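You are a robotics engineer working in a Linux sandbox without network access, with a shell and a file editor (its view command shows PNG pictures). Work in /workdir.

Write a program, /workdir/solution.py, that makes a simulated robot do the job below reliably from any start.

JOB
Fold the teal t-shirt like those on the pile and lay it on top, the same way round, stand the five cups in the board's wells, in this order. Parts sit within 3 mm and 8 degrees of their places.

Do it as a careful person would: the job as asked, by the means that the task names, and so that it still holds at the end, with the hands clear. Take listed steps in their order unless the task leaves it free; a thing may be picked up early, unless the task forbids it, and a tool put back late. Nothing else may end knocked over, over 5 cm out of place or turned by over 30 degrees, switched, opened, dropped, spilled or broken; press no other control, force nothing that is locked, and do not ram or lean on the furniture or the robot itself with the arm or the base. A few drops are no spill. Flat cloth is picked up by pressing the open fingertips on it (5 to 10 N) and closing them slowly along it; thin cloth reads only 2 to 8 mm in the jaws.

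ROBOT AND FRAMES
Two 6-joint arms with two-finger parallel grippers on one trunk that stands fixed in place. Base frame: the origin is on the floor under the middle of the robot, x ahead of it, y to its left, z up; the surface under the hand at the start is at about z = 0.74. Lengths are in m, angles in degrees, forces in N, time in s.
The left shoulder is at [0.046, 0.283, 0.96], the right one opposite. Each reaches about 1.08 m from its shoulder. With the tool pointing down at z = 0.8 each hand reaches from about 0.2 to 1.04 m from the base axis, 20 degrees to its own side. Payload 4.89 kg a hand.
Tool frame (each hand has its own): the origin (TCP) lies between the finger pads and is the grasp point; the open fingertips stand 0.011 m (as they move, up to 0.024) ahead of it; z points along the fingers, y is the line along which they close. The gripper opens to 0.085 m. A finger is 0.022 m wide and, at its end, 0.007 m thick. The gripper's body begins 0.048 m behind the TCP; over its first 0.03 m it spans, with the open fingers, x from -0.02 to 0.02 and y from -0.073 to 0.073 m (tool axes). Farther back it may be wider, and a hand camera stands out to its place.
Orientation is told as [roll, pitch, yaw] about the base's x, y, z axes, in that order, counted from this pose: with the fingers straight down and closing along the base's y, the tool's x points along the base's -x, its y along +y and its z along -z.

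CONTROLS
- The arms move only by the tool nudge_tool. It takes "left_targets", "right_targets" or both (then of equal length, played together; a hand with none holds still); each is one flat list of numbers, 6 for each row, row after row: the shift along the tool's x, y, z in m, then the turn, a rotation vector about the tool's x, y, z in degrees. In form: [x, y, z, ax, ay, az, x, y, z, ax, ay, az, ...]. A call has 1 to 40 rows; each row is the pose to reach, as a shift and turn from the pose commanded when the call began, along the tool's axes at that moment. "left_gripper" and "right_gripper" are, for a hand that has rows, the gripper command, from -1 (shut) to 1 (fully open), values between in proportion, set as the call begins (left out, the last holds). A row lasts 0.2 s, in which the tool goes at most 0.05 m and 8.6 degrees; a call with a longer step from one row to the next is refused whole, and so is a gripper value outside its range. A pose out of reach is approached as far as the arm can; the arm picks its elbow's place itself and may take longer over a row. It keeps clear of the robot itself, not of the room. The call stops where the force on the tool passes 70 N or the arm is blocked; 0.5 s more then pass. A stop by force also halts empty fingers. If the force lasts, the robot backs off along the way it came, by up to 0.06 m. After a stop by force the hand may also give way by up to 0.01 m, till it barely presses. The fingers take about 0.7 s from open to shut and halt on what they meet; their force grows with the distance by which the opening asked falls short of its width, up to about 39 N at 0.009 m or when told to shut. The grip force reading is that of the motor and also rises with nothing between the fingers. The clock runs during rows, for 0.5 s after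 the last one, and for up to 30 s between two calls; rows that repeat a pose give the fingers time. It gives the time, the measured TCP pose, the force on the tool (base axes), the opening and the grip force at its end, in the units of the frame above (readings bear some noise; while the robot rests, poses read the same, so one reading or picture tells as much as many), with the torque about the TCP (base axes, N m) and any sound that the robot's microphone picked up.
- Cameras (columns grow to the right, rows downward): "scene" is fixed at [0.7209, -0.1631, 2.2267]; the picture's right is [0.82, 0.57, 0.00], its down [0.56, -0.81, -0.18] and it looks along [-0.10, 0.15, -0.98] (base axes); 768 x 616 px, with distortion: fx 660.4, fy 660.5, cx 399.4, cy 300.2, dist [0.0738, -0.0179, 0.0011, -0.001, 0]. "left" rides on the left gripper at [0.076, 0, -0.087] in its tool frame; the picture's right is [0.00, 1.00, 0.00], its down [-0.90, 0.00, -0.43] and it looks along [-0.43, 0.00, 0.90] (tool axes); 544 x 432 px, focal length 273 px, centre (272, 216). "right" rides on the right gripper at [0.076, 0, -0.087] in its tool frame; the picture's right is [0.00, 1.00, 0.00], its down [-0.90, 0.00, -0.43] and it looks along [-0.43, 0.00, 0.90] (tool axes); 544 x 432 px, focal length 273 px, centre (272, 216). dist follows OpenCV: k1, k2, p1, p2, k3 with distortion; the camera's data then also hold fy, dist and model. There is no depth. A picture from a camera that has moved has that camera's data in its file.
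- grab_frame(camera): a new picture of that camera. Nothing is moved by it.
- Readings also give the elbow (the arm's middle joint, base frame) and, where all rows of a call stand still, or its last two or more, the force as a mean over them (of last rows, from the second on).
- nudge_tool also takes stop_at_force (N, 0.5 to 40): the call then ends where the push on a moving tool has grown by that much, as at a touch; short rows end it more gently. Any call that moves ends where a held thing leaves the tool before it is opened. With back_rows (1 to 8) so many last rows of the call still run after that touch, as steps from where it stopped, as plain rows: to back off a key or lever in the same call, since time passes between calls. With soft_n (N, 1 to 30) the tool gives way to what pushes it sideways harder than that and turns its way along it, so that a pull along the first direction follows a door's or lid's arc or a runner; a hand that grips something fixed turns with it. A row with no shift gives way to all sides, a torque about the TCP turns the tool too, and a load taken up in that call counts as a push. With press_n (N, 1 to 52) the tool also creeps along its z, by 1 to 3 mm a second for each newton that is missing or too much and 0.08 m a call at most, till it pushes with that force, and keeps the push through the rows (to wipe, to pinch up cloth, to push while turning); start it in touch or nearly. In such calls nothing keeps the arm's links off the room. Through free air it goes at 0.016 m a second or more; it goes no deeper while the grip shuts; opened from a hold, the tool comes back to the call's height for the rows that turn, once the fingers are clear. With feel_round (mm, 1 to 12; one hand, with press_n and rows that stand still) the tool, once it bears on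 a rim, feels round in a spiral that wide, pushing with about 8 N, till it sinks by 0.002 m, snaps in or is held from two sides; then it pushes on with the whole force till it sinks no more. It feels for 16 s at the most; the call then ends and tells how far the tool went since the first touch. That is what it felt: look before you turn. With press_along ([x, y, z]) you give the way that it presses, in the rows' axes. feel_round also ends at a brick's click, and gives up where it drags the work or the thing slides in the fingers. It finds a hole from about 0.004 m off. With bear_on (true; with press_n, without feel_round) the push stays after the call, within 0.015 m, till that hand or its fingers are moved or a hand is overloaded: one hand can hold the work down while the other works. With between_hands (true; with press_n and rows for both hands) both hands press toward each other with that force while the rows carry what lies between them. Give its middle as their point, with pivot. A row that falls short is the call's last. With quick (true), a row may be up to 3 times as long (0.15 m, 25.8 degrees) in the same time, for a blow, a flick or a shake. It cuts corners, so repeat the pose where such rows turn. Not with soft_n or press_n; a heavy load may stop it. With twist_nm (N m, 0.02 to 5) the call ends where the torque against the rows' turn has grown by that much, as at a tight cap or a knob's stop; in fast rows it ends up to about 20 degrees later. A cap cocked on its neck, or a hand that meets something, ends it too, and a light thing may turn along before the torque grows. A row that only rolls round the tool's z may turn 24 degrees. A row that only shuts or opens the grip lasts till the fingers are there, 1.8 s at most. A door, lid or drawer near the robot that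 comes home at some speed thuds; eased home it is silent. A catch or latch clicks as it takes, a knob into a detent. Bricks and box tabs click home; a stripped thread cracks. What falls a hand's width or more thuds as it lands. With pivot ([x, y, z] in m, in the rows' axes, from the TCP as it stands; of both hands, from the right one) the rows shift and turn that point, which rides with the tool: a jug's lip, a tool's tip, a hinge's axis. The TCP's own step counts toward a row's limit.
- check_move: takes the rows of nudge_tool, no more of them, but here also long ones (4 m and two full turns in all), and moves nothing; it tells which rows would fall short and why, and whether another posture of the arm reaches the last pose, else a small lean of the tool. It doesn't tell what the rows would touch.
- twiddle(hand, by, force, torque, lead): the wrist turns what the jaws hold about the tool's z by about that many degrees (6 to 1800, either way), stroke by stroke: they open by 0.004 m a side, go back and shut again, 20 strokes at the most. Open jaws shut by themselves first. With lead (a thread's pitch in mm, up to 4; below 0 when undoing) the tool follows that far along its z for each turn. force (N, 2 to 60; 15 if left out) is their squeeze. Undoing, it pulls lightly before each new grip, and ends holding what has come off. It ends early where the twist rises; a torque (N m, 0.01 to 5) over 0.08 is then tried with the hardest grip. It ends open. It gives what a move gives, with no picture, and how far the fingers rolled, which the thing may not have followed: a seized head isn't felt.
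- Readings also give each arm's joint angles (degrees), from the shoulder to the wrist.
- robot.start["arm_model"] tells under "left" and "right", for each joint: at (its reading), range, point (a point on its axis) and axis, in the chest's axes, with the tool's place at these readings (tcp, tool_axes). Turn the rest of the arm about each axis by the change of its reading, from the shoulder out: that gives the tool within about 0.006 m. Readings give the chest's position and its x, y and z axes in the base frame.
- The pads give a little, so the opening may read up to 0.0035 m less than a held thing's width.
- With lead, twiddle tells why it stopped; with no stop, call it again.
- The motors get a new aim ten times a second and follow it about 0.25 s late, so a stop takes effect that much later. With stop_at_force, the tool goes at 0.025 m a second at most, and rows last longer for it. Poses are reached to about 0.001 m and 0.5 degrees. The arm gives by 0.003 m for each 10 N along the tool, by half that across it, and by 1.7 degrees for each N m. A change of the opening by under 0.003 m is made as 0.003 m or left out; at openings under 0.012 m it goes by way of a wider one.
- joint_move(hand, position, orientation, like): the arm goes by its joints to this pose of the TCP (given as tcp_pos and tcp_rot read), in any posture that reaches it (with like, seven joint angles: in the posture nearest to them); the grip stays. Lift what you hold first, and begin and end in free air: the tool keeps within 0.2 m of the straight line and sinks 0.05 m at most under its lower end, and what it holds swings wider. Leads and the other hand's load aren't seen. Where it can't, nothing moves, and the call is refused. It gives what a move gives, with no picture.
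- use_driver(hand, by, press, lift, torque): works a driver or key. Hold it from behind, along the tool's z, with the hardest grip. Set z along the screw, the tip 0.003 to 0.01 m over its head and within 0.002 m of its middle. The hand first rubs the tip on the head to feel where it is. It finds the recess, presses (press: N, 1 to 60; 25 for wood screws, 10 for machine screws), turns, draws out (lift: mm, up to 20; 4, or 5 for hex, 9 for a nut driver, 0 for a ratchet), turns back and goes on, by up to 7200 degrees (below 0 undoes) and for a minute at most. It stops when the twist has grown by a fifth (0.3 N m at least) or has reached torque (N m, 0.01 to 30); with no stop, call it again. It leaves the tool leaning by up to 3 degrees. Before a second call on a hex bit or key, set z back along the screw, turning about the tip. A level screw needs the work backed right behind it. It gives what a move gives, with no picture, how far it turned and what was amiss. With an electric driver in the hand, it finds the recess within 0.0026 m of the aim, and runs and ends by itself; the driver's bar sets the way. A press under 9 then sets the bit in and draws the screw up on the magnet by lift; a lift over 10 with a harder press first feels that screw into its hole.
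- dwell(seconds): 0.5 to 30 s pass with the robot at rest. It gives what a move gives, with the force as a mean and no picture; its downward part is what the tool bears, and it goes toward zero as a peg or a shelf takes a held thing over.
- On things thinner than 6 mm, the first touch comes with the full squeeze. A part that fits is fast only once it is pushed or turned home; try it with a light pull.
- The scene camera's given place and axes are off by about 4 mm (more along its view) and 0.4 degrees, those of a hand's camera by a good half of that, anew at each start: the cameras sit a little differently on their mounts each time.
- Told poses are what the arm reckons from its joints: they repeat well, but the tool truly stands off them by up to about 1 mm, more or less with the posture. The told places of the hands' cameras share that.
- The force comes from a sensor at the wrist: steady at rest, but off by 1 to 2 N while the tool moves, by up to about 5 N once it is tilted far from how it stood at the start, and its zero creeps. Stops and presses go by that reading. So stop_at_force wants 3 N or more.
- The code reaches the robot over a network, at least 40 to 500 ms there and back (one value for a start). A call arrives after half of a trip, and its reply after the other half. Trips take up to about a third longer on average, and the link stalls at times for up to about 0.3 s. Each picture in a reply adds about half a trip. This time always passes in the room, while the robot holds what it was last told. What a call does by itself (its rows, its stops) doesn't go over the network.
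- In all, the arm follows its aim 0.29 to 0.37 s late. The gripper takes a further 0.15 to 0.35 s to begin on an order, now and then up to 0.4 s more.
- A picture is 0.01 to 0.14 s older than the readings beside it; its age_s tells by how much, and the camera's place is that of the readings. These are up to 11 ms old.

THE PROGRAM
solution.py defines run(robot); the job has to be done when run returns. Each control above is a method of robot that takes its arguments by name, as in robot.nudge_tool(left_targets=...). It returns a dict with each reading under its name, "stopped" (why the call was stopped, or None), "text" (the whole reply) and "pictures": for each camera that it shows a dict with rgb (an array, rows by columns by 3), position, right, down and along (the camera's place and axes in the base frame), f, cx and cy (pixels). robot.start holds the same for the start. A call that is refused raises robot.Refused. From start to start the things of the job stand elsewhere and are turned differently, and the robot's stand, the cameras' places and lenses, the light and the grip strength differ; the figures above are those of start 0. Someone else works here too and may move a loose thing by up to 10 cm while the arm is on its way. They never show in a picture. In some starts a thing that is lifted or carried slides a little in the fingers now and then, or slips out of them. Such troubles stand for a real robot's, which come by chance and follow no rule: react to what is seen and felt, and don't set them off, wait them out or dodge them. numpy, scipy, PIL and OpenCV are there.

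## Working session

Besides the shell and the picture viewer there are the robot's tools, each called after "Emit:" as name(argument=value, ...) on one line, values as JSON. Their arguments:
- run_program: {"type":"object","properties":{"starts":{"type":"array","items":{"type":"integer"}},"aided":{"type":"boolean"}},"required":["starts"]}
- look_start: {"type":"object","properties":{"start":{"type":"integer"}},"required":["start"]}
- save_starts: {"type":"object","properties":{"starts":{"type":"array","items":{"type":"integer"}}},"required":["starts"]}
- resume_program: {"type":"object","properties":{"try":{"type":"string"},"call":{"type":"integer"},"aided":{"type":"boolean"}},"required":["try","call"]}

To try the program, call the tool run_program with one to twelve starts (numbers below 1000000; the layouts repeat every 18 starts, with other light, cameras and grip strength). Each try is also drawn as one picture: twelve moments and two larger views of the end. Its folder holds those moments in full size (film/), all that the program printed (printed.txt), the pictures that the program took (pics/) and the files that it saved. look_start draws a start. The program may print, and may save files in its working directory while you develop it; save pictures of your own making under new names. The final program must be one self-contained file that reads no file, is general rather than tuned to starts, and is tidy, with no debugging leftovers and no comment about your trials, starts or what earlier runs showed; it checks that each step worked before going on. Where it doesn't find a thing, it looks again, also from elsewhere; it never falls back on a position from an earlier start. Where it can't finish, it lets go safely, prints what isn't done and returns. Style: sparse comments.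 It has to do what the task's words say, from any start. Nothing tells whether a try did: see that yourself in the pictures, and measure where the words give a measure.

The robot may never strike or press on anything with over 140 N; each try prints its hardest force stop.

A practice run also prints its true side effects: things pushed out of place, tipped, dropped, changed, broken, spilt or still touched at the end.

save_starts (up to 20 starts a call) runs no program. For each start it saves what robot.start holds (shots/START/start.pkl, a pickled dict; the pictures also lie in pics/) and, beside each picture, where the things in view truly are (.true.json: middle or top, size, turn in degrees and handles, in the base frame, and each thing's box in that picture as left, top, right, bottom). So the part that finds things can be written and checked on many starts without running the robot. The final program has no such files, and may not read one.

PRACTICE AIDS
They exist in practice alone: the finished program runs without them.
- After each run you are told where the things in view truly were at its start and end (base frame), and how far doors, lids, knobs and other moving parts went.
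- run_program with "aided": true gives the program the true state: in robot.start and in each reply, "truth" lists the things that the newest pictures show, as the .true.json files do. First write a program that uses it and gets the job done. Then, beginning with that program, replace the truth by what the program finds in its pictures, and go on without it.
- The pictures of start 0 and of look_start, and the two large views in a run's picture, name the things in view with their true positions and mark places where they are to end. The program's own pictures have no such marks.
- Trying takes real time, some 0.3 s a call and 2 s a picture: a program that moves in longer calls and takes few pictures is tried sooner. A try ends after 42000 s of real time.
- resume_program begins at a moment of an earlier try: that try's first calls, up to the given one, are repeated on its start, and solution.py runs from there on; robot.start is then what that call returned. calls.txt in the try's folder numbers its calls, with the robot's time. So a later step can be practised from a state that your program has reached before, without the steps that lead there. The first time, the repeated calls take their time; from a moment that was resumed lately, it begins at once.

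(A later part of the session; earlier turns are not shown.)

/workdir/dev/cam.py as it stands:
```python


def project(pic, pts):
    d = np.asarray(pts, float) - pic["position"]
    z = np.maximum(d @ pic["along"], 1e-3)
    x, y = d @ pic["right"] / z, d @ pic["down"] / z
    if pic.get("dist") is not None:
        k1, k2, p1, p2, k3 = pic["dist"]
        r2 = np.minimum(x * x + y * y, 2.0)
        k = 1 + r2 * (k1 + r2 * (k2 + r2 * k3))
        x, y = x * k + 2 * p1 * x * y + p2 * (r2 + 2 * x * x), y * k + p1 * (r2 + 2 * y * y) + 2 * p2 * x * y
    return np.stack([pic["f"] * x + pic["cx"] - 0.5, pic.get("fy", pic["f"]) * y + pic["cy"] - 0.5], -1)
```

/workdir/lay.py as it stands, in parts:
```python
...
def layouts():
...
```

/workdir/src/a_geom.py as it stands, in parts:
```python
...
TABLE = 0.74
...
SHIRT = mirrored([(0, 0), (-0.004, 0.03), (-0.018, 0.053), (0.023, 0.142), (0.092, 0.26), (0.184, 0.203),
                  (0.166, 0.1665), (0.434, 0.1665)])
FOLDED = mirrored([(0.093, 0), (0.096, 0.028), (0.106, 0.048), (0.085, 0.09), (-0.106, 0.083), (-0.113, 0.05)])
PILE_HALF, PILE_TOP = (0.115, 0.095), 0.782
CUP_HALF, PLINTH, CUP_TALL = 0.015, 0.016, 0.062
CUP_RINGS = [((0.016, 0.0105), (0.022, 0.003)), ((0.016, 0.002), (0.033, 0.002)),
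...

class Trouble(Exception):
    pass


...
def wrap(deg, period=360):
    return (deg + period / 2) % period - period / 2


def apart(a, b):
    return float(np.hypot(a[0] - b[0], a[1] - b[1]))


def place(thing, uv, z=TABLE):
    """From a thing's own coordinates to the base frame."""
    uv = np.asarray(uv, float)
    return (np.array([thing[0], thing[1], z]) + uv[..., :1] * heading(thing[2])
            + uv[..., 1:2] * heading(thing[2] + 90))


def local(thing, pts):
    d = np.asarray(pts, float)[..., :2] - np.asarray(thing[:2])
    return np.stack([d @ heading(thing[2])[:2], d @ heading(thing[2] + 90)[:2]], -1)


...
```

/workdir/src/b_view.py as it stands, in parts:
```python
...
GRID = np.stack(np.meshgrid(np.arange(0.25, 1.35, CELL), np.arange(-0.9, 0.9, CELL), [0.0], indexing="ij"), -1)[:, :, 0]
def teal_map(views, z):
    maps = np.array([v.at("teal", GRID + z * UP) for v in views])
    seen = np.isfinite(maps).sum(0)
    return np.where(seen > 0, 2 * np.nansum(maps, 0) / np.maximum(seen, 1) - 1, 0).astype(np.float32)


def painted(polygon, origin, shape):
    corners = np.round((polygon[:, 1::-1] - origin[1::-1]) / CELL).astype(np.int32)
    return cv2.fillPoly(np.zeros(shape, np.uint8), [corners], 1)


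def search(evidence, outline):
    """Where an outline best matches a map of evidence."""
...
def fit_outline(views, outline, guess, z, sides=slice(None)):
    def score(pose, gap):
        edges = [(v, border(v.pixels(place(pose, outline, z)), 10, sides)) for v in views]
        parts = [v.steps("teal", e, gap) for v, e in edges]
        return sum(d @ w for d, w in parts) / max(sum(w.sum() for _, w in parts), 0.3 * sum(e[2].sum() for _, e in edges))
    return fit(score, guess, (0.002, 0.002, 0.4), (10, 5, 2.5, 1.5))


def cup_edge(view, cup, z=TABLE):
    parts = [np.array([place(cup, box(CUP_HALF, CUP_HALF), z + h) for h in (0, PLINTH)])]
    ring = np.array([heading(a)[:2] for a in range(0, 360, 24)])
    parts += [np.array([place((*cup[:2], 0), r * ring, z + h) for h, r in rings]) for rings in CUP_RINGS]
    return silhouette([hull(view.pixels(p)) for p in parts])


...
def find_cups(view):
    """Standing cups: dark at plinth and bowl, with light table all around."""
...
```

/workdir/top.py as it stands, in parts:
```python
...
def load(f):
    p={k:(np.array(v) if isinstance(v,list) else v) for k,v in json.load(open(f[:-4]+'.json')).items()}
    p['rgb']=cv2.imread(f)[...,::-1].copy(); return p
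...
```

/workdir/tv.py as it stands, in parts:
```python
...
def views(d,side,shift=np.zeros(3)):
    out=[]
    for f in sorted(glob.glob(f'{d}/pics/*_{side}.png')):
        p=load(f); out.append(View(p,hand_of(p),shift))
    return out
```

```bash
cd /workdir && for f in e3 e4 e10 s1; do echo "#### $f"; cat dev/$f.py; done; cat lay.py tv.py mk.sh mont.py top.py
```

```text
#### e3
def log(*a): print(*a,file=LOG,flush=True)
def pinch(g,spots,w=0.028):
    g.follow({s:[at_tip(t+[0,0,0.05],R),at_tip(t+[0,0,0.008],R)] for s,(t,R) in spots.items()},grip={s:w for s in spots})
    al=[float(x) for x in unit(sum(-R[2] for t,R in spots.values()))]
    g.follow({s:[at_tip(t+[0,0,0.000],R)] for s,(t,R) in spots.items()},press_n=7,press_along=al); st(g,'press',*spots)
    g.follow({s:[g.aim[s]] for s in spots},press_n=7,press_along=al,grip={s:0.0 for s in spots}); st(g,'shut',*spots)
def arc(a,b,h,R0,R1,n=10,zend=0.012):
    out=[]
    for k in range(1,n+1):
        t=k/n; c=(1-np.cos(np.pi*t))/2
        out.append(at_tip(a+(b-a)*c+UP*(h*np.sin(np.pi*t)+zend*t),blend((a,R0),(a,R1),t)[1]))
    return out
def away(g):
    g.follow({s:[(g.aim[s][0]+[0,0,0.05],g.aim[s][1]),PARK[s]] for s in SIDES},step=0.14,turn=24,quick=True)
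    r=g.robot.grab_frame(camera='scene'); t=shirt_truth(r); print({k:t[k] for k in ('own_corners','neck','top_z')}); return t
def side(g,m,N,tip,hemc,var):
    own,oth=('left','right') if m>0 else ('right','left')
    w=0.028; line=N[1]+m*(0.094+w/2-0.002)
    a={own:np.array([hemc[0]-0.03,hemc[1]-m*(0.003+w/2),0.742]),oth:np.array([tip[0]+0.004,tip[1]-m*(0.010+w/2),0.742])}
    R0={own:tool(0,25),oth:tool(m*var['yaw0'],32)}
    R1={own:rotv([m*var['roll']*0.5,0,0])@tool(0,25),oth:rotv([m*var['roll'],0,0])@tool(m*var['yaw1'],25)}
    pinch(g,{s:(a[s],R0[s]) for s in a},w)
    paths={}
    for s in a:
        d=abs(a[s][1]-line); b=a[s]-[0,m*(2*d-0.008),0]
        paths[s]=arc(a[s],b,0.7*d,R0[s],R1[s])
    g.follow(paths); st(g,'end',*a)
    for s in a: g.look(s)
    g.follow({s:[g.aim[s]] for s in a},grip={s:0.02 for s in a},hold=1)
    if var['wipe']:
        g.follow({s:[(g.aim[s][0]+[0,-m*0.035,0.002],g.aim[s][1])] for s in a},step=0.012)
    return away(g)
def run(robot):
    g=Rig(robot)
    t=shirt_truth(robot.start)
    var=dict(yaw0=30,yaw1=-10,roll=30,wipe=True) if t['neck'][1]>0.02 else dict(yaw0=10,yaw1=0,roll=0,wipe=False)
    c=t['own_corners']
    t=side(g,1,t['neck'],c[3],c[0],var)
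    c=t['own_corners']
    t=side(g,-1,t['neck'],c[2],c[1],var)
#### e4
def run(robot):
    g=Rig(robot)
    az=-5.8; e=heading(az); n=heading(az+90)
    C=np.array([0.510,0.094,0.744])
    a={'left':C+0.066*n,'right':C-0.066*n}
    R={'left':tool(az-90,20),'right':tool(az+90,20)}
    g.follow({s:[at_tip(a[s]+[0,0,0.10],R[s])] for s in a},step=0.1,turn=20,quick=True)
    pinch(g,{s:(a[s],R[s]) for s in a},0.04)
    for s in a: g.look(s)
    paths={s:arc(a[s],a[s]+0.35*e,0.13,R[s],R[s],n=14,zend=0.025) for s in a}
    g.follow({s:p[:7] for s,p in paths.items()}); st(g,'mid',*a)
    for s in a: g.look(s)
    g.follow({s:p[7:10] for s,p in paths.items()})
    for s in a: g.look(s)
    g.follow({s:p[10:] for s,p in paths.items()}); st(g,'end',*a)
    for s in a: g.look(s)
    g.follow({s:[g.aim[s]] for s in a},grip={s:0.025 for s in a},hold=1)
    g.follow({s:[(g.aim[s][0]+0.04*e,g.aim[s][1])] for s in a},step=0.012)
    away(g)
    g.follow({'right':[(np.array([0.6,0.05,0.92]),tool(0,0))]},step=0.1,turn=20,quick=True,grip={'right':0.085})
    g.look('right')
    g.follow({'right':[(np.array([0.76,-0.13,0.86]),tool(90,25))]},step=0.1,turn=20,quick=True)
    g.look('right')
#### e10
def corner(az,m,pitch,lean):
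    return rotv([0,0,az])@rotv([0,-pitch,0])@tool(-m*90,lean)
M={'left':1,'right':-1}
def run(robot):
    g=Rig(robot)
    az=-4; e=heading(az); n=heading(az+90); w=0.038
    F=np.array([0.708,0.076,0.742])
    R={s:corner(az,M[s],16,30) for s in SIDES}
    a={s:F+e*(w/2-0.005)+UP*0.006+M[s]*0.045*n for s in SIDES}
    g.follow({s:[at_tip(a[s]+UP*0.08,R[s])] for s in a},step=0.1,turn=20,quick=True,grip={s:w for s in a})
    g.follow({s:[at_tip(a[s]+UP*0.016,R[s])] for s in a})
    al=[float(x) for x in unit(sum(-R[s][2] for s in a))]
    g.follow({s:[at_tip(a[s]+UP*0.003,R[s])] for s in a},press_n=7,press_along=al); st(g,'press',*a)
    g.follow({s:[g.aim[s]] for s in a},press_n=7,press_along=al,grip={s:0 for s in a}); st(g,'shut',*a)
    for s in a: g.look(s)
    def both(pts):
        return {s:[tipy(c+M[s]*0.049*heading(z+90),corner(z,M[s],p,30)) for c,z,p in pts] for s in SIDES}
    A=F+e*0.014
    g.follow(both([(A+e*0.01+UP*0.05,az,16),(A+e*0.05+UP*0.13,az,16),(A+e*0.11+UP*0.21,az,25),(A+e*0.13+UP*0.28,az,35)])); st(g,'up',*a)
    for s in a: g.look(s)
    pz=-8; pe=heading(pz); N=np.array([0.709,-0.287,0.783])
    pts=[(N+pe*x+UP*z,pz,p) for x,z,p in [(0.12,0.245,50),(0.19,0.235,60),(0.19,0.20,60),(0.17,0.16,60),(0.12,0.11,55),(0.06,0.055,50),(0.03,0.03,45),(0.012,0.016,45)]]
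    P=both(pts)
    for s in a: print(s,[round(posture(s,*q)['span'],3) for q in P[s]],[round(posture(s,*q)['wrist1'][2],3) for q in P[s]])
    print(check(g,P)[:400])
    g.follow({s:P[s][:3] for s in a}); st(g,'touch',*a)
    for s in a: g.look(s)
    g.follow({s:P[s][3:] for s in a},step=0.03); st(g,'down',*a)
    for s in a: g.look(s)
    g.follow({s:[g.aim[s]] for s in a},grip={s:0.022 for s in a},hold=1)
    g.follow({s:[(g.aim[s][0]-0.035*pe+0.015*UP,g.aim[s][1])] for s in a},step=0.015)
    final_looks(g)
#### s1
import json
LENS=np.array([0.076,0,-0.087])
def view_pose(side,target,dist,yaw=0):
    for tilt in range(0,60,3):
        ray=heading(yaw)*np.sin(np.radians(tilt))-UP*np.cos(np.radians(tilt))
        R=tool(yaw,tilt-11)
        p=np.array(target)-dist*ray-R@LENS
        if posture(side,p,R)['span']<0.78: return p,R
def run(robot):
    g=Rig(robot)
    seen={}
    def looks(*cams):
        for c in cams:
            r=robot.grab_frame(camera=c)
            for t in r['truth']: seen[t['name']+str(t['centre'])]=t
    fast=dict(step=0.12,turn=22,quick=True)
    g.follow({'left':[view_pose('left',[0.72,0.42,0.74],0.45,0)],'right':[view_pose('right',[0.66,-0.36,0.74],0.5,0)]},**fast)
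    looks('left','right')
    g.follow({'left':[view_pose('left',[0.76,0.08,0.74],0.55,-25)],'right':[view_pose('right',[0.88,-0.30,0.78],0.35,0)]},**fast)
    looks('left','right')
    b=[t for t in seen.values() if t['name']=='prize board'][0]
    cups=[t for t in seen.values() if t['name']=='prize cup']
    by=(b['yaw']+90)%180-90
    c=cups[0]
    g.follow({'left':[view_pose('left',b['centre'],0.21,by)],'right':[view_pose('right',np.mean([c['centre'] for c in cups],0),0.28,0)]},**fast)
    looks('left','right')
    cy=(c['yaw']+45)%90-45
    g.follow({'right':[(np.array(c['centre'])+[0,0,0.09],tool(cy))]},**fast)
    looks('right')
    json.dump(list(seen.values()),open('truth.json','w'))
import json,glob,numpy as np
def layouts():
    L={}
    for k in range(18):
        d=glob.glob(f'/workdir/runs/01[34]_start{18+k}')[0]
        T=json.load(open(d+'/truth.json'))
        def uniq(name):
            out=[]
            for t in T:
                if t['name']==name and all(np.linalg.norm(np.subtract(t['centre'],o['centre']))>0.004 for o in out): out.append(t)
            return out
        top=max(uniq('folded teal t-shirt'),key=lambda t:t['centre'][2])
        b=uniq('prize board')[0]
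        L[k]=dict(dir=d,neck=np.array(uniq('teal t-shirt')[0]['neck']),pile=np.array(top['centre']),pile_az=top['yaw']+90,board=np.array(b['centre']),board_az=b['yaw']+90,cups=[(np.array(c['centre']),c['yaw']) for c in uniq('prize cup')])
    return L
if __name__=='__main__':
    import cv2
    ims=[]
    for k,l in layouts().items():
        s=330; im=np.full((int(.85*s),int(1.4*s*.75),3),255,np.uint8)
        s=s*.75; im=np.full((int(.85*s),int(1.4*s),3),255,np.uint8)
        px=lambda p:(int((0.7-p[1])*s),int((1.2-p[0])*s))
        def poly(c,az,pts,col):
            a=np.radians(az); e=np.array([np.cos(a),np.sin(a)]); n=np.array([-e[1],e[0]])
            cv2.polylines(im,[np.array([px(c[:2]+u*e+v*n) for u,v in pts])],True,col,1,cv2.LINE_AA)
        h=[(-.02,.052),(.02,.14),(.088,.254),(.178,.2),(.162,.166),(.435,.166)]
        poly(l['neck'],0,h+[(u,-v) for u,v in h[::-1]],(128,128,0))
        poly(l['pile'],l['pile_az'],[(.114,.094),(.114,-.094),(-.114,-.094),(-.114,.094)],(128,128,0))
        poly(l['board'],l['board_az'],[(.137,.027),(.137,-.027),(-.137,-.027),(-.137,.027)],(0,0,200))
        for c,y in l['cups']: poly(c,y,[(.015,.015),(.015,-.015),(-.015,-.015),(-.015,.015)],(0,0,0))
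        cv2.circle(im,px([.06,.42]),int(1.09*s),(255,0,0),1); cv2.circle(im,px([.06,-.42]),int(1.09*s),(0,180,0),1)
        a=np.radians(l['pile_az']); e=np.array([np.cos(a),np.sin(a)]); n=np.array([-e[1],e[0]])
        q=l['pile'][:2]+.085*e+.047*n; cv2.circle(im,px(q),3,(255,0,0),-1)
        d=np.linalg.norm(q-[.06,.42])-1.09; d0=np.linalg.norm(l['pile'][:2]-.10*e+.047*n-[.06,.42])-1.09
        cv2.putText(im,f'{k} d={d:.3f} end={d0:.3f}',(2,12),0,.45,(0,0,0),1); ims.append(im)
    cv2.imwrite('v/b.jpg',np.vstack([np.hstack(ims[i:i+3]) for i in range(0,18,3)]),[1,90])
import sys,time
from top import load
from lay import layouts
import glob
exec(open('src/a_geom.py').read()); exec(open('src/b_view.py').read())
def hand_of(p):
    A=np.array([[0,1,0],[-.903,0,-.4297],[-.4297,0,.903]]).T
    R=np.array([p['right'],p['down'],p['along']]).T@A.T
    R=Rotation.from_matrix(R).as_matrix()
    return p['position']-R@[0.076,0,-0.0863],R
def views(d,side,shift=np.zeros(3)):
    out=[]
    for f in sorted(glob.glob(f'{d}/pics/*_{side}.png')):
        p=load(f); out.append(View(p,hand_of(p),shift))
    return out
#!/bin/bash
cd /workdir/dev; cat "$@" > ../solution.py; python3 -m py_compile ../solution.py && echo built
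import sys,cv2,numpy as np,glob
# usage: mont.py out cols height files...
out,cols,h=sys.argv[1],int(sys.argv[2]),int(sys.argv[3])
fs=[]
for a in sys.argv[4:]: fs+=sorted(glob.glob(a))
ims=[]
for f in fs:
    im=cv2.imread(f); im=cv2.resize(im,(int(h*1.255),h),interpolation=cv2.INTER_AREA) if abs(im.shape[1]/im.shape[0]-1.255)<.05 else cv2.resize(im,(int(h*im.shape[1]/im.shape[0]),h),interpolation=cv2.INTER_AREA)
    p=f.split('/'); cv2.putText(im,(p[1].split('_')[-1]+' ' if len(p)>2 else '')+p[-1][:-4],(4,14),0,0.5,(0,255,255),1); ims.append(im)
W=max(i.shape[1] for i in ims)
ims=[np.pad(i,((0,0),(0,W-i.shape[1]),(0,0))) for i in ims]
while len(ims)%cols: ims.append(np.zeros_like(ims[0]))
cv2.imwrite(out,np.vstack([np.hstack(ims[i:i+cols]) for i in range(0,len(ims),cols)]),[1,90])
# usage: top.py out cols x0 x1 y0 y1 px_per_m files...   (top views; x up, y left; 5 cm ticks)
import sys,json,glob,numpy as np,cv2
exec(open('/workdir/dev/cam.py').read())
def load(f):
    p={k:(np.array(v) if isinstance(v,list) else v) for k,v in json.load(open(f[:-4]+'.json')).items()}
    p['rgb']=cv2.imread(f)[...,::-1].copy(); return p
def topview(p,x0,x1,y0,y1,s,z=0.745):
    xs=x1-(np.arange(int((x1-x0)*s))+.5)/s; ys=y1-(np.arange(int((y1-y0)*s))+.5)/s
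    X,Y=np.meshgrid(xs,ys,indexing='ij'); uv=project(p,np.stack([X,Y,X*0+z],-1)).astype(np.float32)
    im=cv2.remap(p['rgb'][...,::-1].copy(),uv[...,0],uv[...,1],cv2.INTER_CUBIC)
    im=(255*(im/255.)**0.75).astype(np.uint8)
    for x in np.arange(np.ceil(x0*20)/20,x1,.05):
        for y in np.arange(np.ceil(y0*20)/20,y1,.05): cv2.circle(im,(int((y1-y)*s),int((x1-x)*s)),1,(0,0,255),-1)
        if round(x*20)%2==0: cv2.putText(im,f'{x:.1f}',(0,int((x1-x)*s)+4),0,.35,(0,0,255),1)
    for y in np.arange(np.ceil(y0*10)/10,y1,.1): cv2.putText(im,f'{y:.1f}',(int((y1-y)*s)-10,im.shape[0]-3),0,.35,(0,0,255),1)
    return im
if __name__=='__main__':
    import os; Z=float(os.environ.get("Z",.745)); out,cols=sys.argv[1],int(sys.argv[2]); a=list(map(float,sys.argv[3:8])); ims=[]
    for g in sys.argv[8:]:
        for f in sorted(glob.glob(g)):
            im=topview(load(f),*a,z=Z); q=f.split('/'); cv2.putText(im,q[1].split('_')[-1]+' '+q[-1][:-4],(30,14),0,.5,(255,0,0),1); ims.append(im)
    while len(ims)%cols: ims.append(np.zeros_like(ims[0]))
    cv2.imwrite(out,np.vstack([np.hstack(ims[i:i+cols]) for i in range(0,len(ims),cols)]),[1,90])
```

View /workdir/start0/pics/000_scene.png

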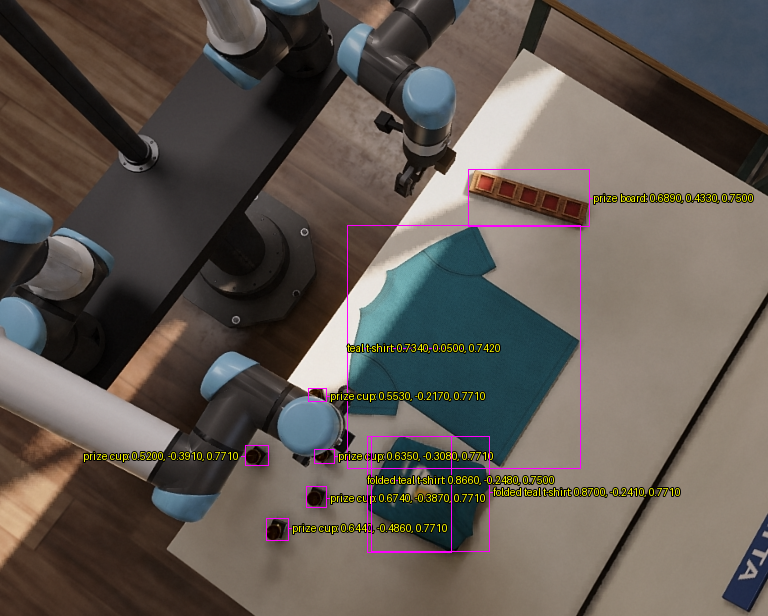

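```bash
cd /workdir && python3 lay.py && python3 -c "
from lay import *
for k,l in layouts().items():
    print(k,l['neck'][:2].round(3),'pile',l['pile'][:2].round(3),round(l['pile_az']),'board',l['board'][:2].round(3),round(l['board_az']),'cups',' '.join(f'({c[0]:.2f},{c[1]:.2f})' for c,y in l['cups']))
"
```

```text
0 [0.531 0.05 ] pile [ 0.87  -0.241] 12 board [0.689 0.433] 17 cups (0.64,-0.31) (0.55,-0.22) (0.67,-0.39) (0.52,-0.39) (0.64,-0.49)
1 [0.481 0.   ] pile [ 0.807 -0.363] 13 board [0.714 0.391] -52 cups (0.49,-0.28) (0.63,-0.39) (0.54,-0.36) (0.58,-0.54) (0.55,-0.48)
2 [0.631 0.   ] pile [ 0.974 -0.354] 4 board [0.794 0.436] 125 cups (0.64,-0.36) (0.73,-0.46) (0.78,-0.53) (0.81,-0.32) (0.85,-0.20)
3 [0.531 0.05 ] pile [ 0.817 -0.274] 1 board [0.67 0.46] -60 cups (0.52,-0.28) (0.64,-0.25) (0.58,-0.39) (0.59,-0.26) (0.61,-0.50)
4 [0.481 0.15 ] pile [ 0.803 -0.157] 0 board [0.753 0.46 ] 8 cups (0.52,-0.11) (0.58,-0.15) (0.48,-0.25) (0.53,-0.36) (0.47,-0.18)
5 [0.481 0.05 ] pile [ 0.822 -0.303] -8 board [0.749 0.432] -82 cups (0.67,-0.46) (0.49,-0.18) (0.64,-0.24) (0.58,-0.37) (0.55,-0.44)
6 [0.581 0.   ] pile [ 0.954 -0.358] 4 board [0.776 0.404] 43 cups (0.58,-0.29) (0.56,-0.36) (0.61,-0.48) (0.62,-0.36) (0.56,-0.43)
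7 [0.631 0.1  ] pile [ 0.928 -0.238] 1 board [0.853 0.529] 159 cups (0.70,-0.22) (0.62,-0.33) (0.73,-0.31) (0.68,-0.15) (0.65,-0.22)
8 [0.581 0.   ] pile [ 0.909 -0.338] 13 board [0.725 0.406] -61 cups (0.58,-0.25) (0.70,-0.47) (0.58,-0.33) (0.68,-0.56) (0.60,-0.46)
9 [0.631 0.   ] pile [ 0.992 -0.303] 27 board [0.77  0.364] 8 cups (0.69,-0.35) (0.77,-0.35) (0.63,-0.30) (0.66,-0.51) (0.71,-0.45)
10 [0.631 0.   ] pile [ 0.963 -0.337] 8 board [0.74  0.323] 170 cups (0.67,-0.42) (0.79,-0.26) (0.76,-0.33) (0.73,-0.39) (0.70,-0.53)
11 [0.581 0.15 ] pile [ 0.823 -0.224] 0 board [0.865 0.461] -3 cups (0.61,-0.35) (0.66,-0.25) (0.62,-0.09) (0.67,-0.38) (0.57,-0.12)
12 [0.631 0.05 ] pile [ 0.887 -0.34 ] -8 board [0.77  0.452] 196 cups (0.62,-0.33) (0.64,-0.40) (0.70,-0.47) (0.68,-0.30) (0.64,-0.22)
13 [0.531 0.1  ] pile [ 0.806 -0.279] 26 board [0.792 0.492] -47 cups (0.55,-0.14) (0.62,-0.28) (0.56,-0.45) (0.51,-0.38) (0.53,-0.30)
14 [ 0.631 -0.05 ] pile [ 0.948 -0.406] -19 board [0.825 0.417] -46 cups (0.61,-0.54) (0.64,-0.36) (0.75,-0.49) (0.67,-0.55) (0.71,-0.41)
15 [0.581 0.   ] pile [ 0.896 -0.373] 20 board [0.721 0.438] -58 cups (0.58,-0.32) (0.68,-0.31) (0.58,-0.40) (0.66,-0.46) (0.58,-0.47)
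16 [0.531 0.   ] pile [ 0.847 -0.281] 4 board [0.732 0.436] 110 cups (0.71,-0.48) (0.52,-0.38) (0.53,-0.31) (0.57,-0.42) (0.65,-0.30)
17 [ 0.476 -0.025] pile [ 0.81  -0.392] 9 board [0.585 0.277] 7 cups (0.61,-0.53) (0.62,-0.34) (0.52,-0.28) (0.48,-0.54) (0.51,-0.45)
```

View /workdir/v/b.jpg

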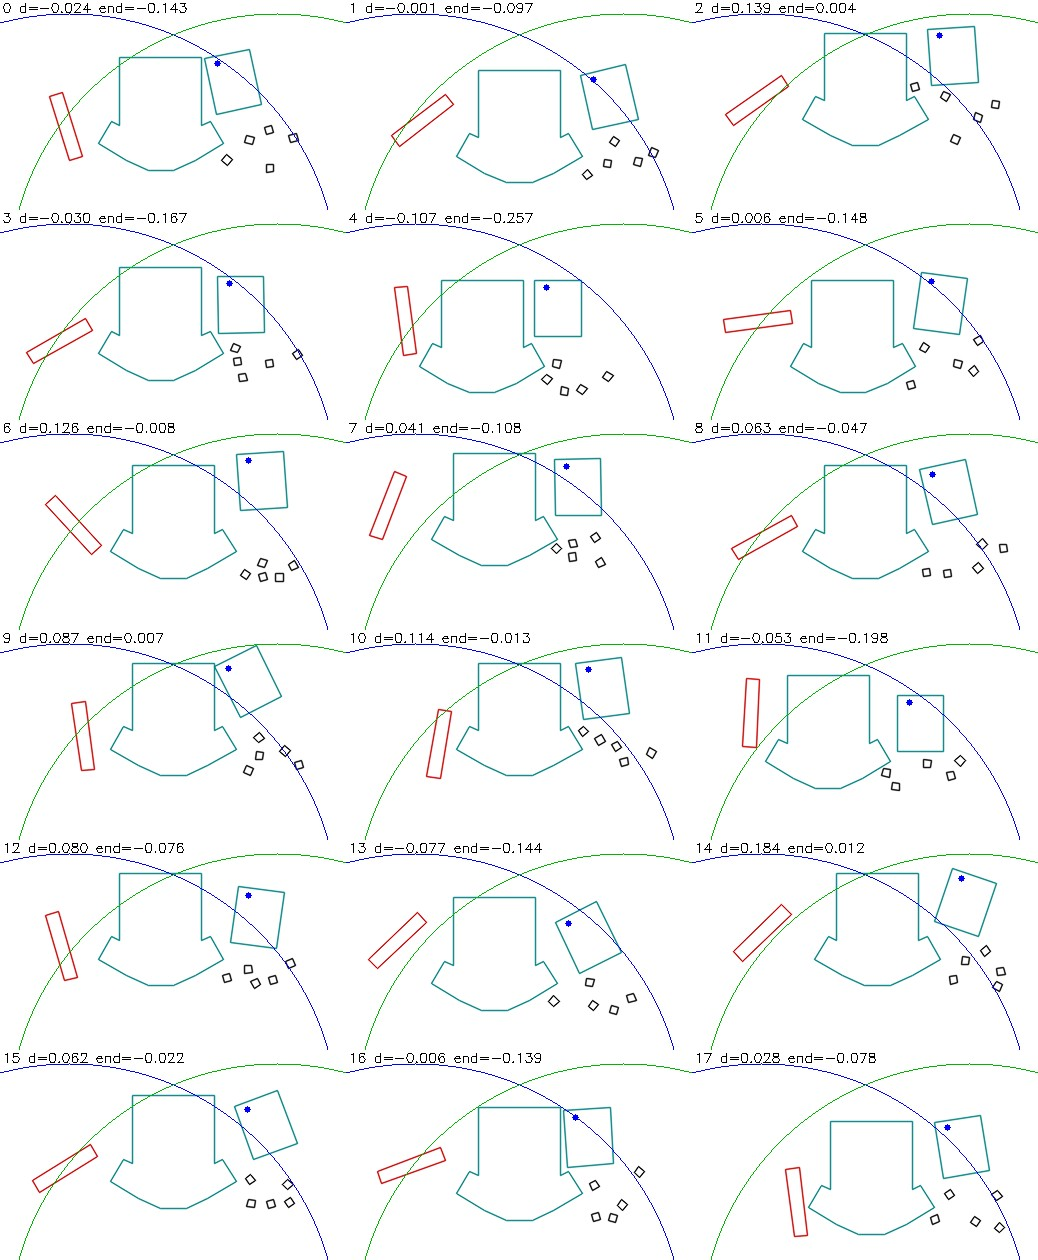

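```bash
cd /workdir && ls runs/015_start5 runs/015_start5/pics runs/006_start5/pics runs/005_start5/pics && cat runs/015_start5/printed.txt | cut -c1-260 && cat runs/006_start5/calls.txt | cut -c1-150 | head -50
```

```text
runs/005_start5/pics:
000_left.json
000_left.png
000_right.json
000_right.png
000_scene.json
000_scene.png
006_left.json
006_left.png
007_right.json
007_right.png
012_scene.json
012_scene.png
019_right.json
019_right.png
020_left.json
020_left.png
025_scene.json
025_scene.png

runs/006_start5/pics:
026_scene.json
026_scene.png
032_left.json
032_left.png
033_right.json
033_right.png
035_left.json
035_left.png
036_right.json
036_right.png
038_left.json
038_left.png
039_right.json
039_right.png
042_left.json
042_left.png
043_right.json
043_right.png
048_scene.json
048_scene.png
050_right.json
050_right.png
052_right.json
052_right.png

runs/015_start5:
calls.txt
film
film.png
pics
printed.txt
solution.py

runs/015_start5/pics:
051_scene.json
051_scene.png
057_left.json
057_left.png
058_right.json
058_right.png
061_left.json
061_left.png
062_right.json
062_right.png
065_left.json
065_left.png
066_right.json
066_right.png
069_left.json
069_left.png
070_right.json
070_right.png
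075_scene.json
075_scene.png
077_right.json
077_right.png
press l: t=64.1 p=[0.7203, 0.1324, 0.7735] rot=[18.4, -28.4, -103.1] F=[-0.9, -0.7, -0.8] w=0.0376 gf=0.0 stop= wall=27
press r: t=64.1 p=[0.7138, 0.0189, 0.774] rot=[-18.0, -28.7, 94.9] F=[1.2, -1.2, 0.7] w=0.0384 gf=0.0 stop= wall=27
shut l: t=66.6 p=[0.7219, 0.1321, 0.7729] rot=[18.6, -28.5, -103.2] F=[-3.1, 0.0, 7.3] w=0.0064 gf=33.8 stop= wall=63
shut r: t=66.6 p=[0.7147, 0.0193, 0.7726] rot=[-18.4, -28.9, 95.1] F=[0.9, 0.2, 6.2] w=0.0061 gf=33.8 stop= wall=63
up l: t=69.6 p=[0.8445, 0.1266, 1.0356] rot=[38.3, -24.5, -112.3] F=[0.0, -3.2, -1.9] w=0.0061 gf=33.8 stop= wall=113
up r: t=69.6 p=[0.8357, 0.006, 1.0353] rot=[-38.6, -24.4, 104.0] F=[1.8, 2.0, -0.2] w=0.0056 gf=33.5 stop= wall=113
left [np.float64(0.751), np.float64(0.797), np.float64(0.794), np.float64(0.775), np.float64(0.735), np.float64(0.691), np.float64(0.672), np.float64(0.659)] [np.float64(1.094), np.float64(1.043), np.float64(1.008), np.float64(0.968), np.float64(0.939), np.flo
right [np.float64(0.504), np.float64(0.554), np.float64(0.549), np.float64(0.526), np.float64(0.478), np.float64(0.423), np.float64(0.4), np.float64(0.383)] [np.float64(1.104), np.float64(1.049), np.float64(1.014), np.float64(0.975), np.float64(0.947), np.floa
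every row is in reach
touch l: t=73.5 p=[0.8873, -0.2524, 0.9896] rot=[62.9, -14.9, -124.6] F=[0.4, -3.9, -2.1] w=0.0061 gf=34.1 stop= wall=179
touch r: t=73.5 p=[0.8701, -0.3725, 0.9907] rot=[-63.3, -14.3, 108.4] F=[1.7, 2.3, 0.7] w=0.0056 gf=33.3 stop= wall=179
down l: t=77.1 p=[0.7138, -0.2269, 0.8108] rot=[49.2, -20.9, -120.4] F=[0.5, -4.5, -0.9] w=0.0061 gf=33.9 stop= wall=247
down r: t=77.1 p=[0.6974, -0.3472, 0.8117] rot=[-49.2, -20.7, 104.1] F=[2.7, 2.0, 1.5] w=0.0056 gf=34.1 stop= wall=247
{'own_corners': [[0.91, -0.29, 0.791], [0.886, -0.373, 0.792], [0.853, -0.314, 0.786], [0.837, -0.345, 0.8]], 'neck': [0.908, -0.326, 0.789], 'top_z': 0.813}
1 3.2 s nudge_tool
2 4.3 s nudge_tool
3 7.5 s nudge_tool
4 10.3 s nudge_tool
5 10.5 s grab_frame
6 10.8 s grab_frame
7 12.5 s nudge_tool
8 13.9 s nudge_tool
9 16.2 s nudge_tool
10 16.3 s grab_frame
11 20.5 s nudge_tool
12 21.6 s nudge_tool
13 24.0 s nudge_tool
14 26.9 s nudge_tool
15 27.0 s grab_frame
16 27.3 s grab_frame
17 29.1 s nudge_tool
18 30.5 s nudge_tool
19 32.6 s nudge_tool
20 32.8 s grab_frame
21 35.0 s nudge_tool
22 36.4 s nudge_tool
23 37.5 s nudge_tool
24 43.3 s nudge_tool
25 43.5 s grab_frame
26 43.8 s grab_frame
27 46.1 s nudge_tool
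28 46.3 s grab_frame
29 46.6 s grab_frame
30 48.1 s nudge_tool
31 48.3 s grab_frame
32 48.5 s grab_frame
33 50.4 s nudge_tool
34 50.6 s grab_frame
35 50.9 s grab_frame
36 52.8 s nudge_tool
37 54.4 s nudge_tool
38 57.6 s nudge_tool
39 57.8 s grab_frame
40 60.1 s nudge_tool
41 60.3 s grab_frame
42 62.2 s nudge_tool
43 62.4 s grab_frame
```

```bash
cd /workdir && python3 mont.py v/a.jpg 3 380 runs/005_start5/pics/006_left.png runs/005_start5/pics/007_right.png runs/005_start5/pics/020_left.png runs/006_start5/pics/050_right.png runs/006_start5/pics/052_right.png runs/015_start5/pics/077_right.png && Z=0.76 python3 top.py v/b.jpg 3 0.42 1.0 -0.2 0.3 700 runs/005_start5/pics/012_scene.png runs/005_start5/pics/025_scene.png runs/006_start5/pics/048_scene.png
```

```text
(no output)
```

View /workdir/v/a.jpg

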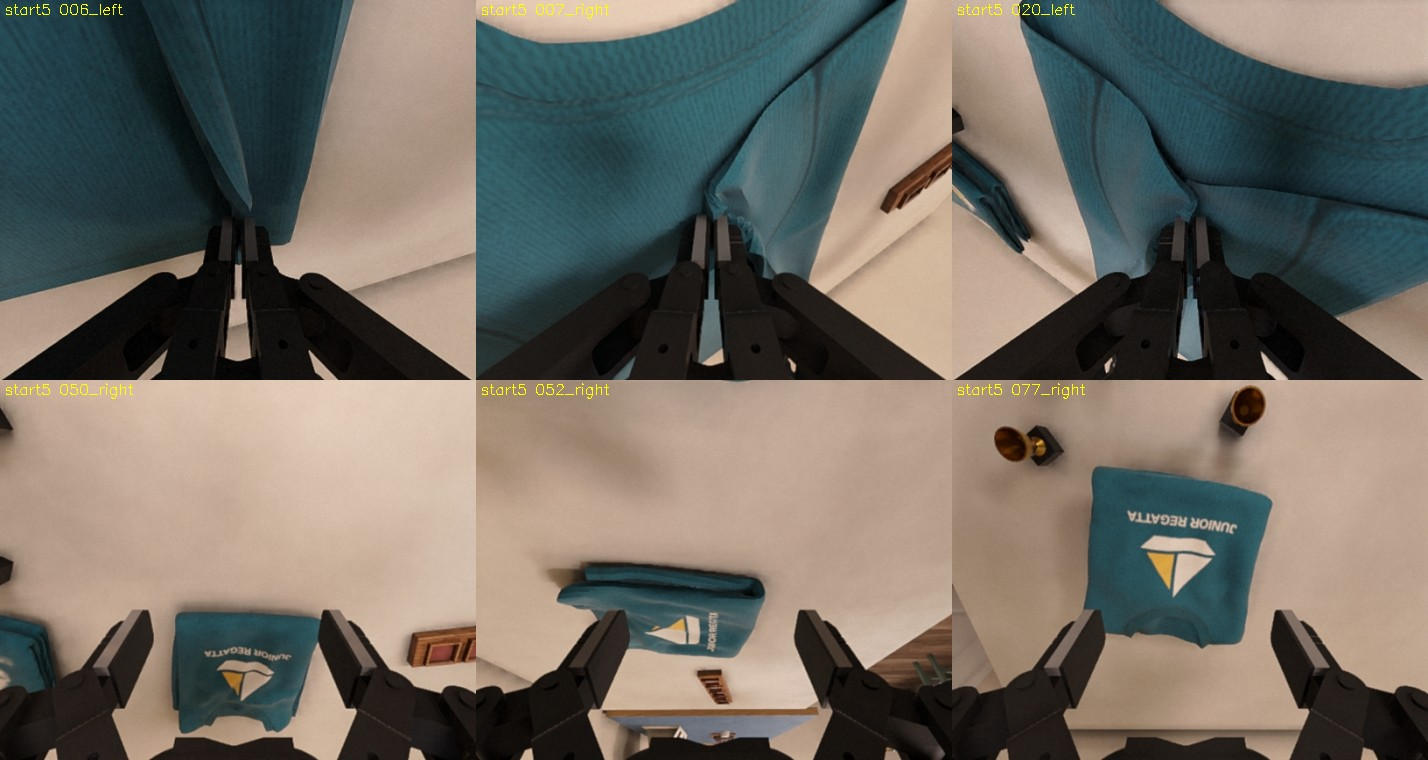

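View /workdir/v/b.jpg

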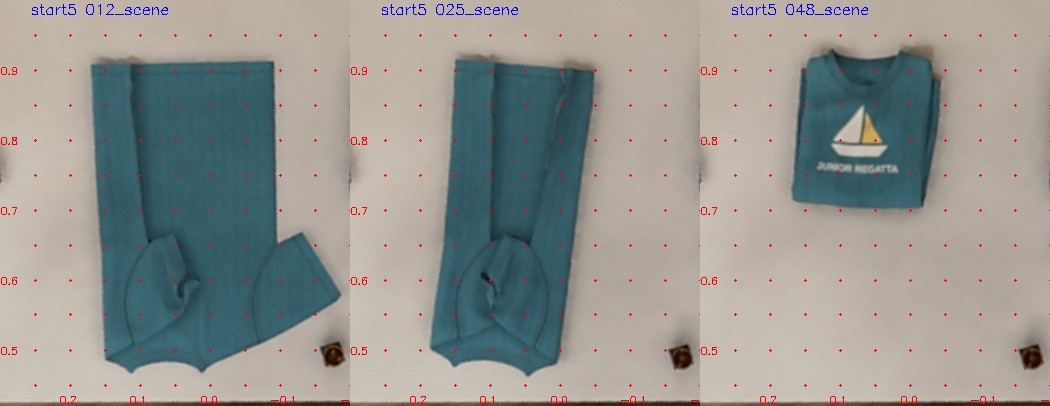

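```bash
cd /workdir && ls shots | tr '\n' ' ' && python3 -c "
import pickle,glob,numpy as np
for f in sorted(glob.glob('shots/*/start.pkl'))[:20]:
    s=pickle.load(open(f,'rb'))
    m=s['arm_model']
    if f==sorted(glob.glob('shots/*/start.pkl'))[0]: print(list(s.keys())); print(m['left'])
    js=m['left']['joints'] if isinstance(m['left'],dict) and 'joints' in m['left'] else None
    print(f.split('/')[1],s.get('chest position'),s['left_tcp_pos'],s['right_tcp_pos'],s['left_tcp_rot'], js[0]['point'] if js else '', np.round(s['pictures']['scene']['position'],2))
" | cut -c1-1500
```

```text
0 1 10 11 12 13 14 15 16 17 2 3 4 5 6 7 8 9 ['stopped', 'text', 'time_s', 'left_tcp_pos', 'left_tcp_rot', 'left_ft_force', 'left_ft_torque', 'left_gripper_width', 'left_grasp_force', 'left_joint angles', 'left_elbow', 'right_tcp_pos', 'right_tcp_rot', 'right_ft_force', 'right_ft_torque', 'right_gripper_width', 'right_grasp_force', 'right_joint angles', 'right_elbow', 'chest position', 'chest axes', 'pictures', 'arm_model']
{'at': [5.98, -2.79, 0.0, 104.02, 101.22, 90.0, 5.97], 'range': [[-170.0, 170.0], [-95.0, 112.0], [0.0, 0.0], [2.0, 164.0], [-66.0, 273.0], [-170.0, 170.0], [-175.0, 175.0]], 'point': [[0.06, 0.42, 0.0], [0.0456, 0.2827, 0.0], [0.0456, 0.2827, 0.0], [0.0387, 0.4152, 0.4245], [0.4211, 0.3752, 0.3481], [0.4079, 0.2488, 0.3481], [0.5073, 0.2384, 0.2481]], 'axis': [[0.0, 0.0, -1.0], [0.1041, 0.9946, 0.0], [0.0, 0.0, 0.0], [0.1041, 0.9946, 0.0], [-0.1041, -0.9946, 0.0], [0.9946, -0.1041, -0.0003], [0.0003, 0.0, 1.0]], 'slides': [False, False, False, False, False, False, False], 'tcp': [0.5073, 0.2384, 0.1061], 'tool_axes': [[-1.0, 0.0001, 0.0003], [0.0001, 1.0, 0.0], [-0.0003, 0.0, -1.0]]}
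0 [0.0002, 0.0001, 0.9601] [0.5075, 0.2383, 1.0662] [0.6323, -0.237, 1.0474] [0.0, 0.0, 0.0]  [ 0.72 -0.16  2.23]
1 [0.0001, -0.0001, 0.96] [0.5955, 0.2881, 0.9997] [0.5228, -0.2024, 0.9922] [-0.2, 0.0, 0.0]  [ 0.88 -0.04  1.89]
10 [-0.0001, 0.0, 0.96] [0.5292, 0.1847, 1.0497] [0.7093, -0.3443, 1.0296] [0.0, 0.0, 0.0]  [ 0.88 -0.02  1.86]
11 [-0.0, -0.0001, 0.96] [0.5885, 0.3997, 1.0846] [0.5444, -0.134, 1.0634] [0.0, 0.0, 0.0]  [0.93 0.23 1.83]
12 [0.0, 0.0001, 0.9598] [0.674, 0.288, 1.0707] [0.6647, -0.2176, 0.9961] [0.0, 0.0, 0.0]  [ 0.89 -0.06  2.23]
13 [0.0001, 0.0001, 0.96] [0.6299, 0.2867, 1.0173] [0.6203, -0.2201, 1.0415] [-0.1, 0.0, 0.0]  [0.28 0.4  2.2 ]
14 [0.0001, 0.0, 0.9602] [0.6821, 0.2474, 1.0257] [0.5525, -0.2372, 1.0865] [0.0, 0.0, 0.0]  [ 0.82 -0.31  1.89]
15 [-0.0001, 0.0001, 0.96] [0.6942, 0.3016, 0.9848] [0.6245, -0.3005, 1.082] [0.0, 0.0, 0.0]  [0.83 0.34 1.86]
16 [0.0001, 0.0001, 0.9599] [0.5947, 0.3136, 1.0354] [0.5278, -0.1896, 1.0097] [0.0, 0.0, 0.0]  [0.92 0.23 2.24]
17 [0.0001, -0.0, 0.9599] [0.6664, 0.2009, 1.0345] [0.6059, -0.38, 0.9868] [0.0, -0.1, 0.0]  [ 0.13 -0.12  2.17]
2 [0.0001, -0.0001, 0.96] [0.5503, 0.2218, 1.0768] [0.6745, -0.2728, 0.9949] [0.0, 0.0, -0.1]  [ 0.95 -0.01  1.91]
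3 [-0.0002, 0.0002, 0.9599] [0.5446, 0.2581, 1.0445] [0.5404, -0.1484, 1.04] [0.0, 0.0, 0.0]  [ 0.82 -0.15  1.9 ]
4 [0.0001, -0.0003, 0.9599] [0.5591, 0.3668, 1.0838] [0.5906, -0.083, 1.031] [0.0, 0.0, 0.0]  [0.37 0.01 1.81]
5 [0.0001, -0.0, 0.9599] [0.6355, 0.3316, 1.0768] [0.5487, -0.1152, 1.0799] [-0.1, 0.0, 0.0]  [ 0.6  -0.13  2.28]
6 [-0.0, -0.0001, 0.9599] [0.684, 0.3389, 1.0535] [0.6715, -0.342, 1.0641] [0.0, -0.1, 0.0]  [0.11 0.06 2.16]
7 [0.0, -0.0002, 0.9603] [0.5668, 0.4412, 1.0838] [0.5391, -0.1537, 1.0327] [0.0, 0.0, 0.0]  [0.96 0.19 1.89]
8 [0.0001, -0.0001, 0.96] [0.7099, 0.3211, 1.0023] [0.6278, -0.3358, 1.0063] [0.0, 0.0, -0.1]  [0.84 0.29 1.88]
9 [0.0001, -0.0001, 0.9599] [0.7179, 0.3361, 1.0195] [0.577, -0.2638, 1.0698] [0.0, 0.0, 0.0]  [ 0.86 -0.2   1.87]
```

```bash
cd /workdir && python3 - <<'E'
s=open('src/a_geom.py').read()
old=s[s.index('CUP_HALF, PLINTH'):s.index('class Trouble')]
new='''CUP_HALF, PLINTH, CUP_TALL = 0.0143, 0.017, 0.062
CUP_RINGS = [((0.017, 0.0105), (0.022, 0.003)), ((0.017, 0.002), (0.034, 0.002)),
             ((0.034, 0.004), (0.039, 0.010), (0.047, 0.0133), (0.062, 0.0133))]
BOARD_HALF, WELL_PITCH = (0.138, 0.027), 0.0513
WELL_HALF, FELT_HALF, WELL_FLOOR, WELL_RIM = 0.0155, 0.015, 0.755, 0.76


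'''
open('src/a_geom.py','w').write(s.replace(old,new))
E
cat > t7.py <<'E'
from tv import *
import pickle
S=pickle.load(open('v/shifts.pkl','rb'))
for k,l in layouts().items():
    t0=time.time()
    L=views(l['dir'],'left',S[k,'left']); R=views(l['dir'],'right',S[k,'right'])
    vs=[L[1],L[2],R[1],R[2]]
    ev=teal_map(vs,TABLE+0.003)
    g=search(ev,SHIRT); sh,sc=fit_outline(vs,SHIRT,g,TABLE+0.002)
    ev=teal_map(R[1:3],PILE_TOP-0.005)
    ev[painted(place(sh,SHIRT),GRID[0,0],ev.shape)>0]=-1
    g=search(ev,FOLDED); pl,pc=fit_outline([R[2]],FOLDED,g,PILE_TOP-0.004)
    t1=time.time()
    cups=find_cups(R[1])
    err=[min(apart(c,t) for c in cups)*1000 if cups else 999 for t,y in l['cups']]
    print(k,'shirt',np.round((sh[:2]-l['neck'][:2])*1000,1),round(sh[2],1),round(sc,2),'pile',np.round(local((*l['pile'][:2],l['pile_az']),pl[:2])*1000,1),round(wrap(pl[2]-l['pile_az']),1),round(pc,2),'cups',len(cups),np.round(err,1),f'{t1-t0:.1f} {time.time()-t1:.1f}')
E
python3 t7.py
```

```text
0 shirt [-1.2  1.8] -0.5 0.57 pile [-2.  -3.2] 1.1 0.62 cups 5 [1.1 2.2 2.3 2.5 2.6] 0.8 1.1
1 shirt [1.1 1.1] 0.1 0.75 pile [1.3 2.1] 0.9 0.77 cups 5 [1.4 1.9 3.1 1.5 2.2] 0.7 1.3
2 shirt [ 0.6 -2.1] 0.3 0.6 pile [-10.1   1.3] -0.8 0.61 cups 4 [  1.5   1.2   0.7   1.1 127.7] 0.7 1.4
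3 shirt [-0.  -1.5] 0.0 0.7 pile [ 0.1 -1.6] 0.7 0.74 cups 5 [1.5 0.9 1.9 2.3 2.3] 0.9 1.2
4 shirt [2.  2.1] -0.2 0.7 pile [ 0.4 -0.3] 0.3 0.48 cups 3 [  1.1   0.7 116.3   0.6  85.8] 0.8 1.1
5 shirt [ 1.5 -2.7] 0.1 0.74 pile [ 0.6 -0.9] 0.8 0.84 cups 5 [5.2 3.5 1.  2.5 2.6] 0.9 1.2
6 shirt [ 1.8 -1.6] 0.2 0.58 pile [-7.1 -0.4] -0.3 0.62 cups 5 [0.7 1.9 1.6 1.2 3. ] 0.8 1.7
7 shirt [ 3.2 -0.6] 0.5 0.67 pile [-3.4 -1.8] -0.0 0.64 cups 5 [2.1 1.1 1.9 1.1 1.4] 0.8 1.7
8 shirt [ 2.2 -2.6] 0.3 0.72 pile [-2.5 -0.1] 1.0 0.7 cups 5 [1.8 2.5 0.5 0.7 1.8] 0.8 1.9
9 shirt [ 1.2 -2.8] 0.4 0.66 pile [-6.1  0. ] 1.6 0.67 cups 5 [1.5 0.6 1.4 1.8 2.9] 0.8 1.7
10 shirt [ 1.5 -1.1] 0.3 0.61 pile [-8.7  1.1] -0.7 0.61 cups 5 [1.9 1.4 0.4 0.8 1.4] 0.9 1.0
11 shirt [ 0.7 -1.5] 0.1 0.71 pile [-0.6 -1.8] 0.7 0.67 cups 5 [1.5 1.8 1.7 0.8 1.6] 0.9 1.8
12 shirt [ 3.7 -1.2] 0.4 0.69 pile [-0.7  1.3] 1.0 0.7 cups 5 [ 1.2  1.7  4.2  2.2 21.1] 0.8 1.3
13 shirt [ 0.4 -1.3] 0.1 0.77 pile [-1.4 -0.2] 0.1 0.73 cups 5 [0.7 1.7 1.6 0.9 0.9] 0.8 1.6
14 shirt [ 3. -0.] 0.2 0.7 pile [-8.9  2.2] 0.0 0.59 cups 5 [2.1 1.6 2.1 1.2 1.9] 0.8 1.2
15 shirt [ 1.9 -2.4] 0.1 0.67 pile [-0.8 -0.4] 1.5 0.63 cups 5 [1.  0.7 2.4 2.1 1.4] 0.8 1.5
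16 shirt [0.9 0. ] -0.0 0.75 pile [-1.  -0.8] 1.0 0.75 cups 5 [0.8 1.6 0.7 1.2 0.8] 0.8 1.3
17 shirt [1.9 0.5] -0.4 0.68 pile [ 2.7 -0.5] 1.0 0.79 cups 5 [4.4 2.8 3.2 4.2 3.3] 0.8 1.5
```

```bash
cd /workdir && cat > t8.py <<'E'
from tv import *
import pickle
S=pickle.load(open('v/shifts.pkl','rb'))
Ls=layouts(); ims=[]
for k in (2,4,12):
    l=Ls[k]; R=views(l['dir'],'right',S[k,'right']); v=R[1]
    im=v.camera['rgb'][...,::-1].copy()
    for c in find_cups(v):
        px,n,w=cup_edge(v,c)
        for p in px[w>0]: im[int(p[1]+.5)%432,int(p[0]+.5)%544]=(0,255,0)
    ims.append(im)
cv2.imwrite('v/a.jpg',np.hstack(ims))
E
python3 t8.py
```

```text
(no output)
```

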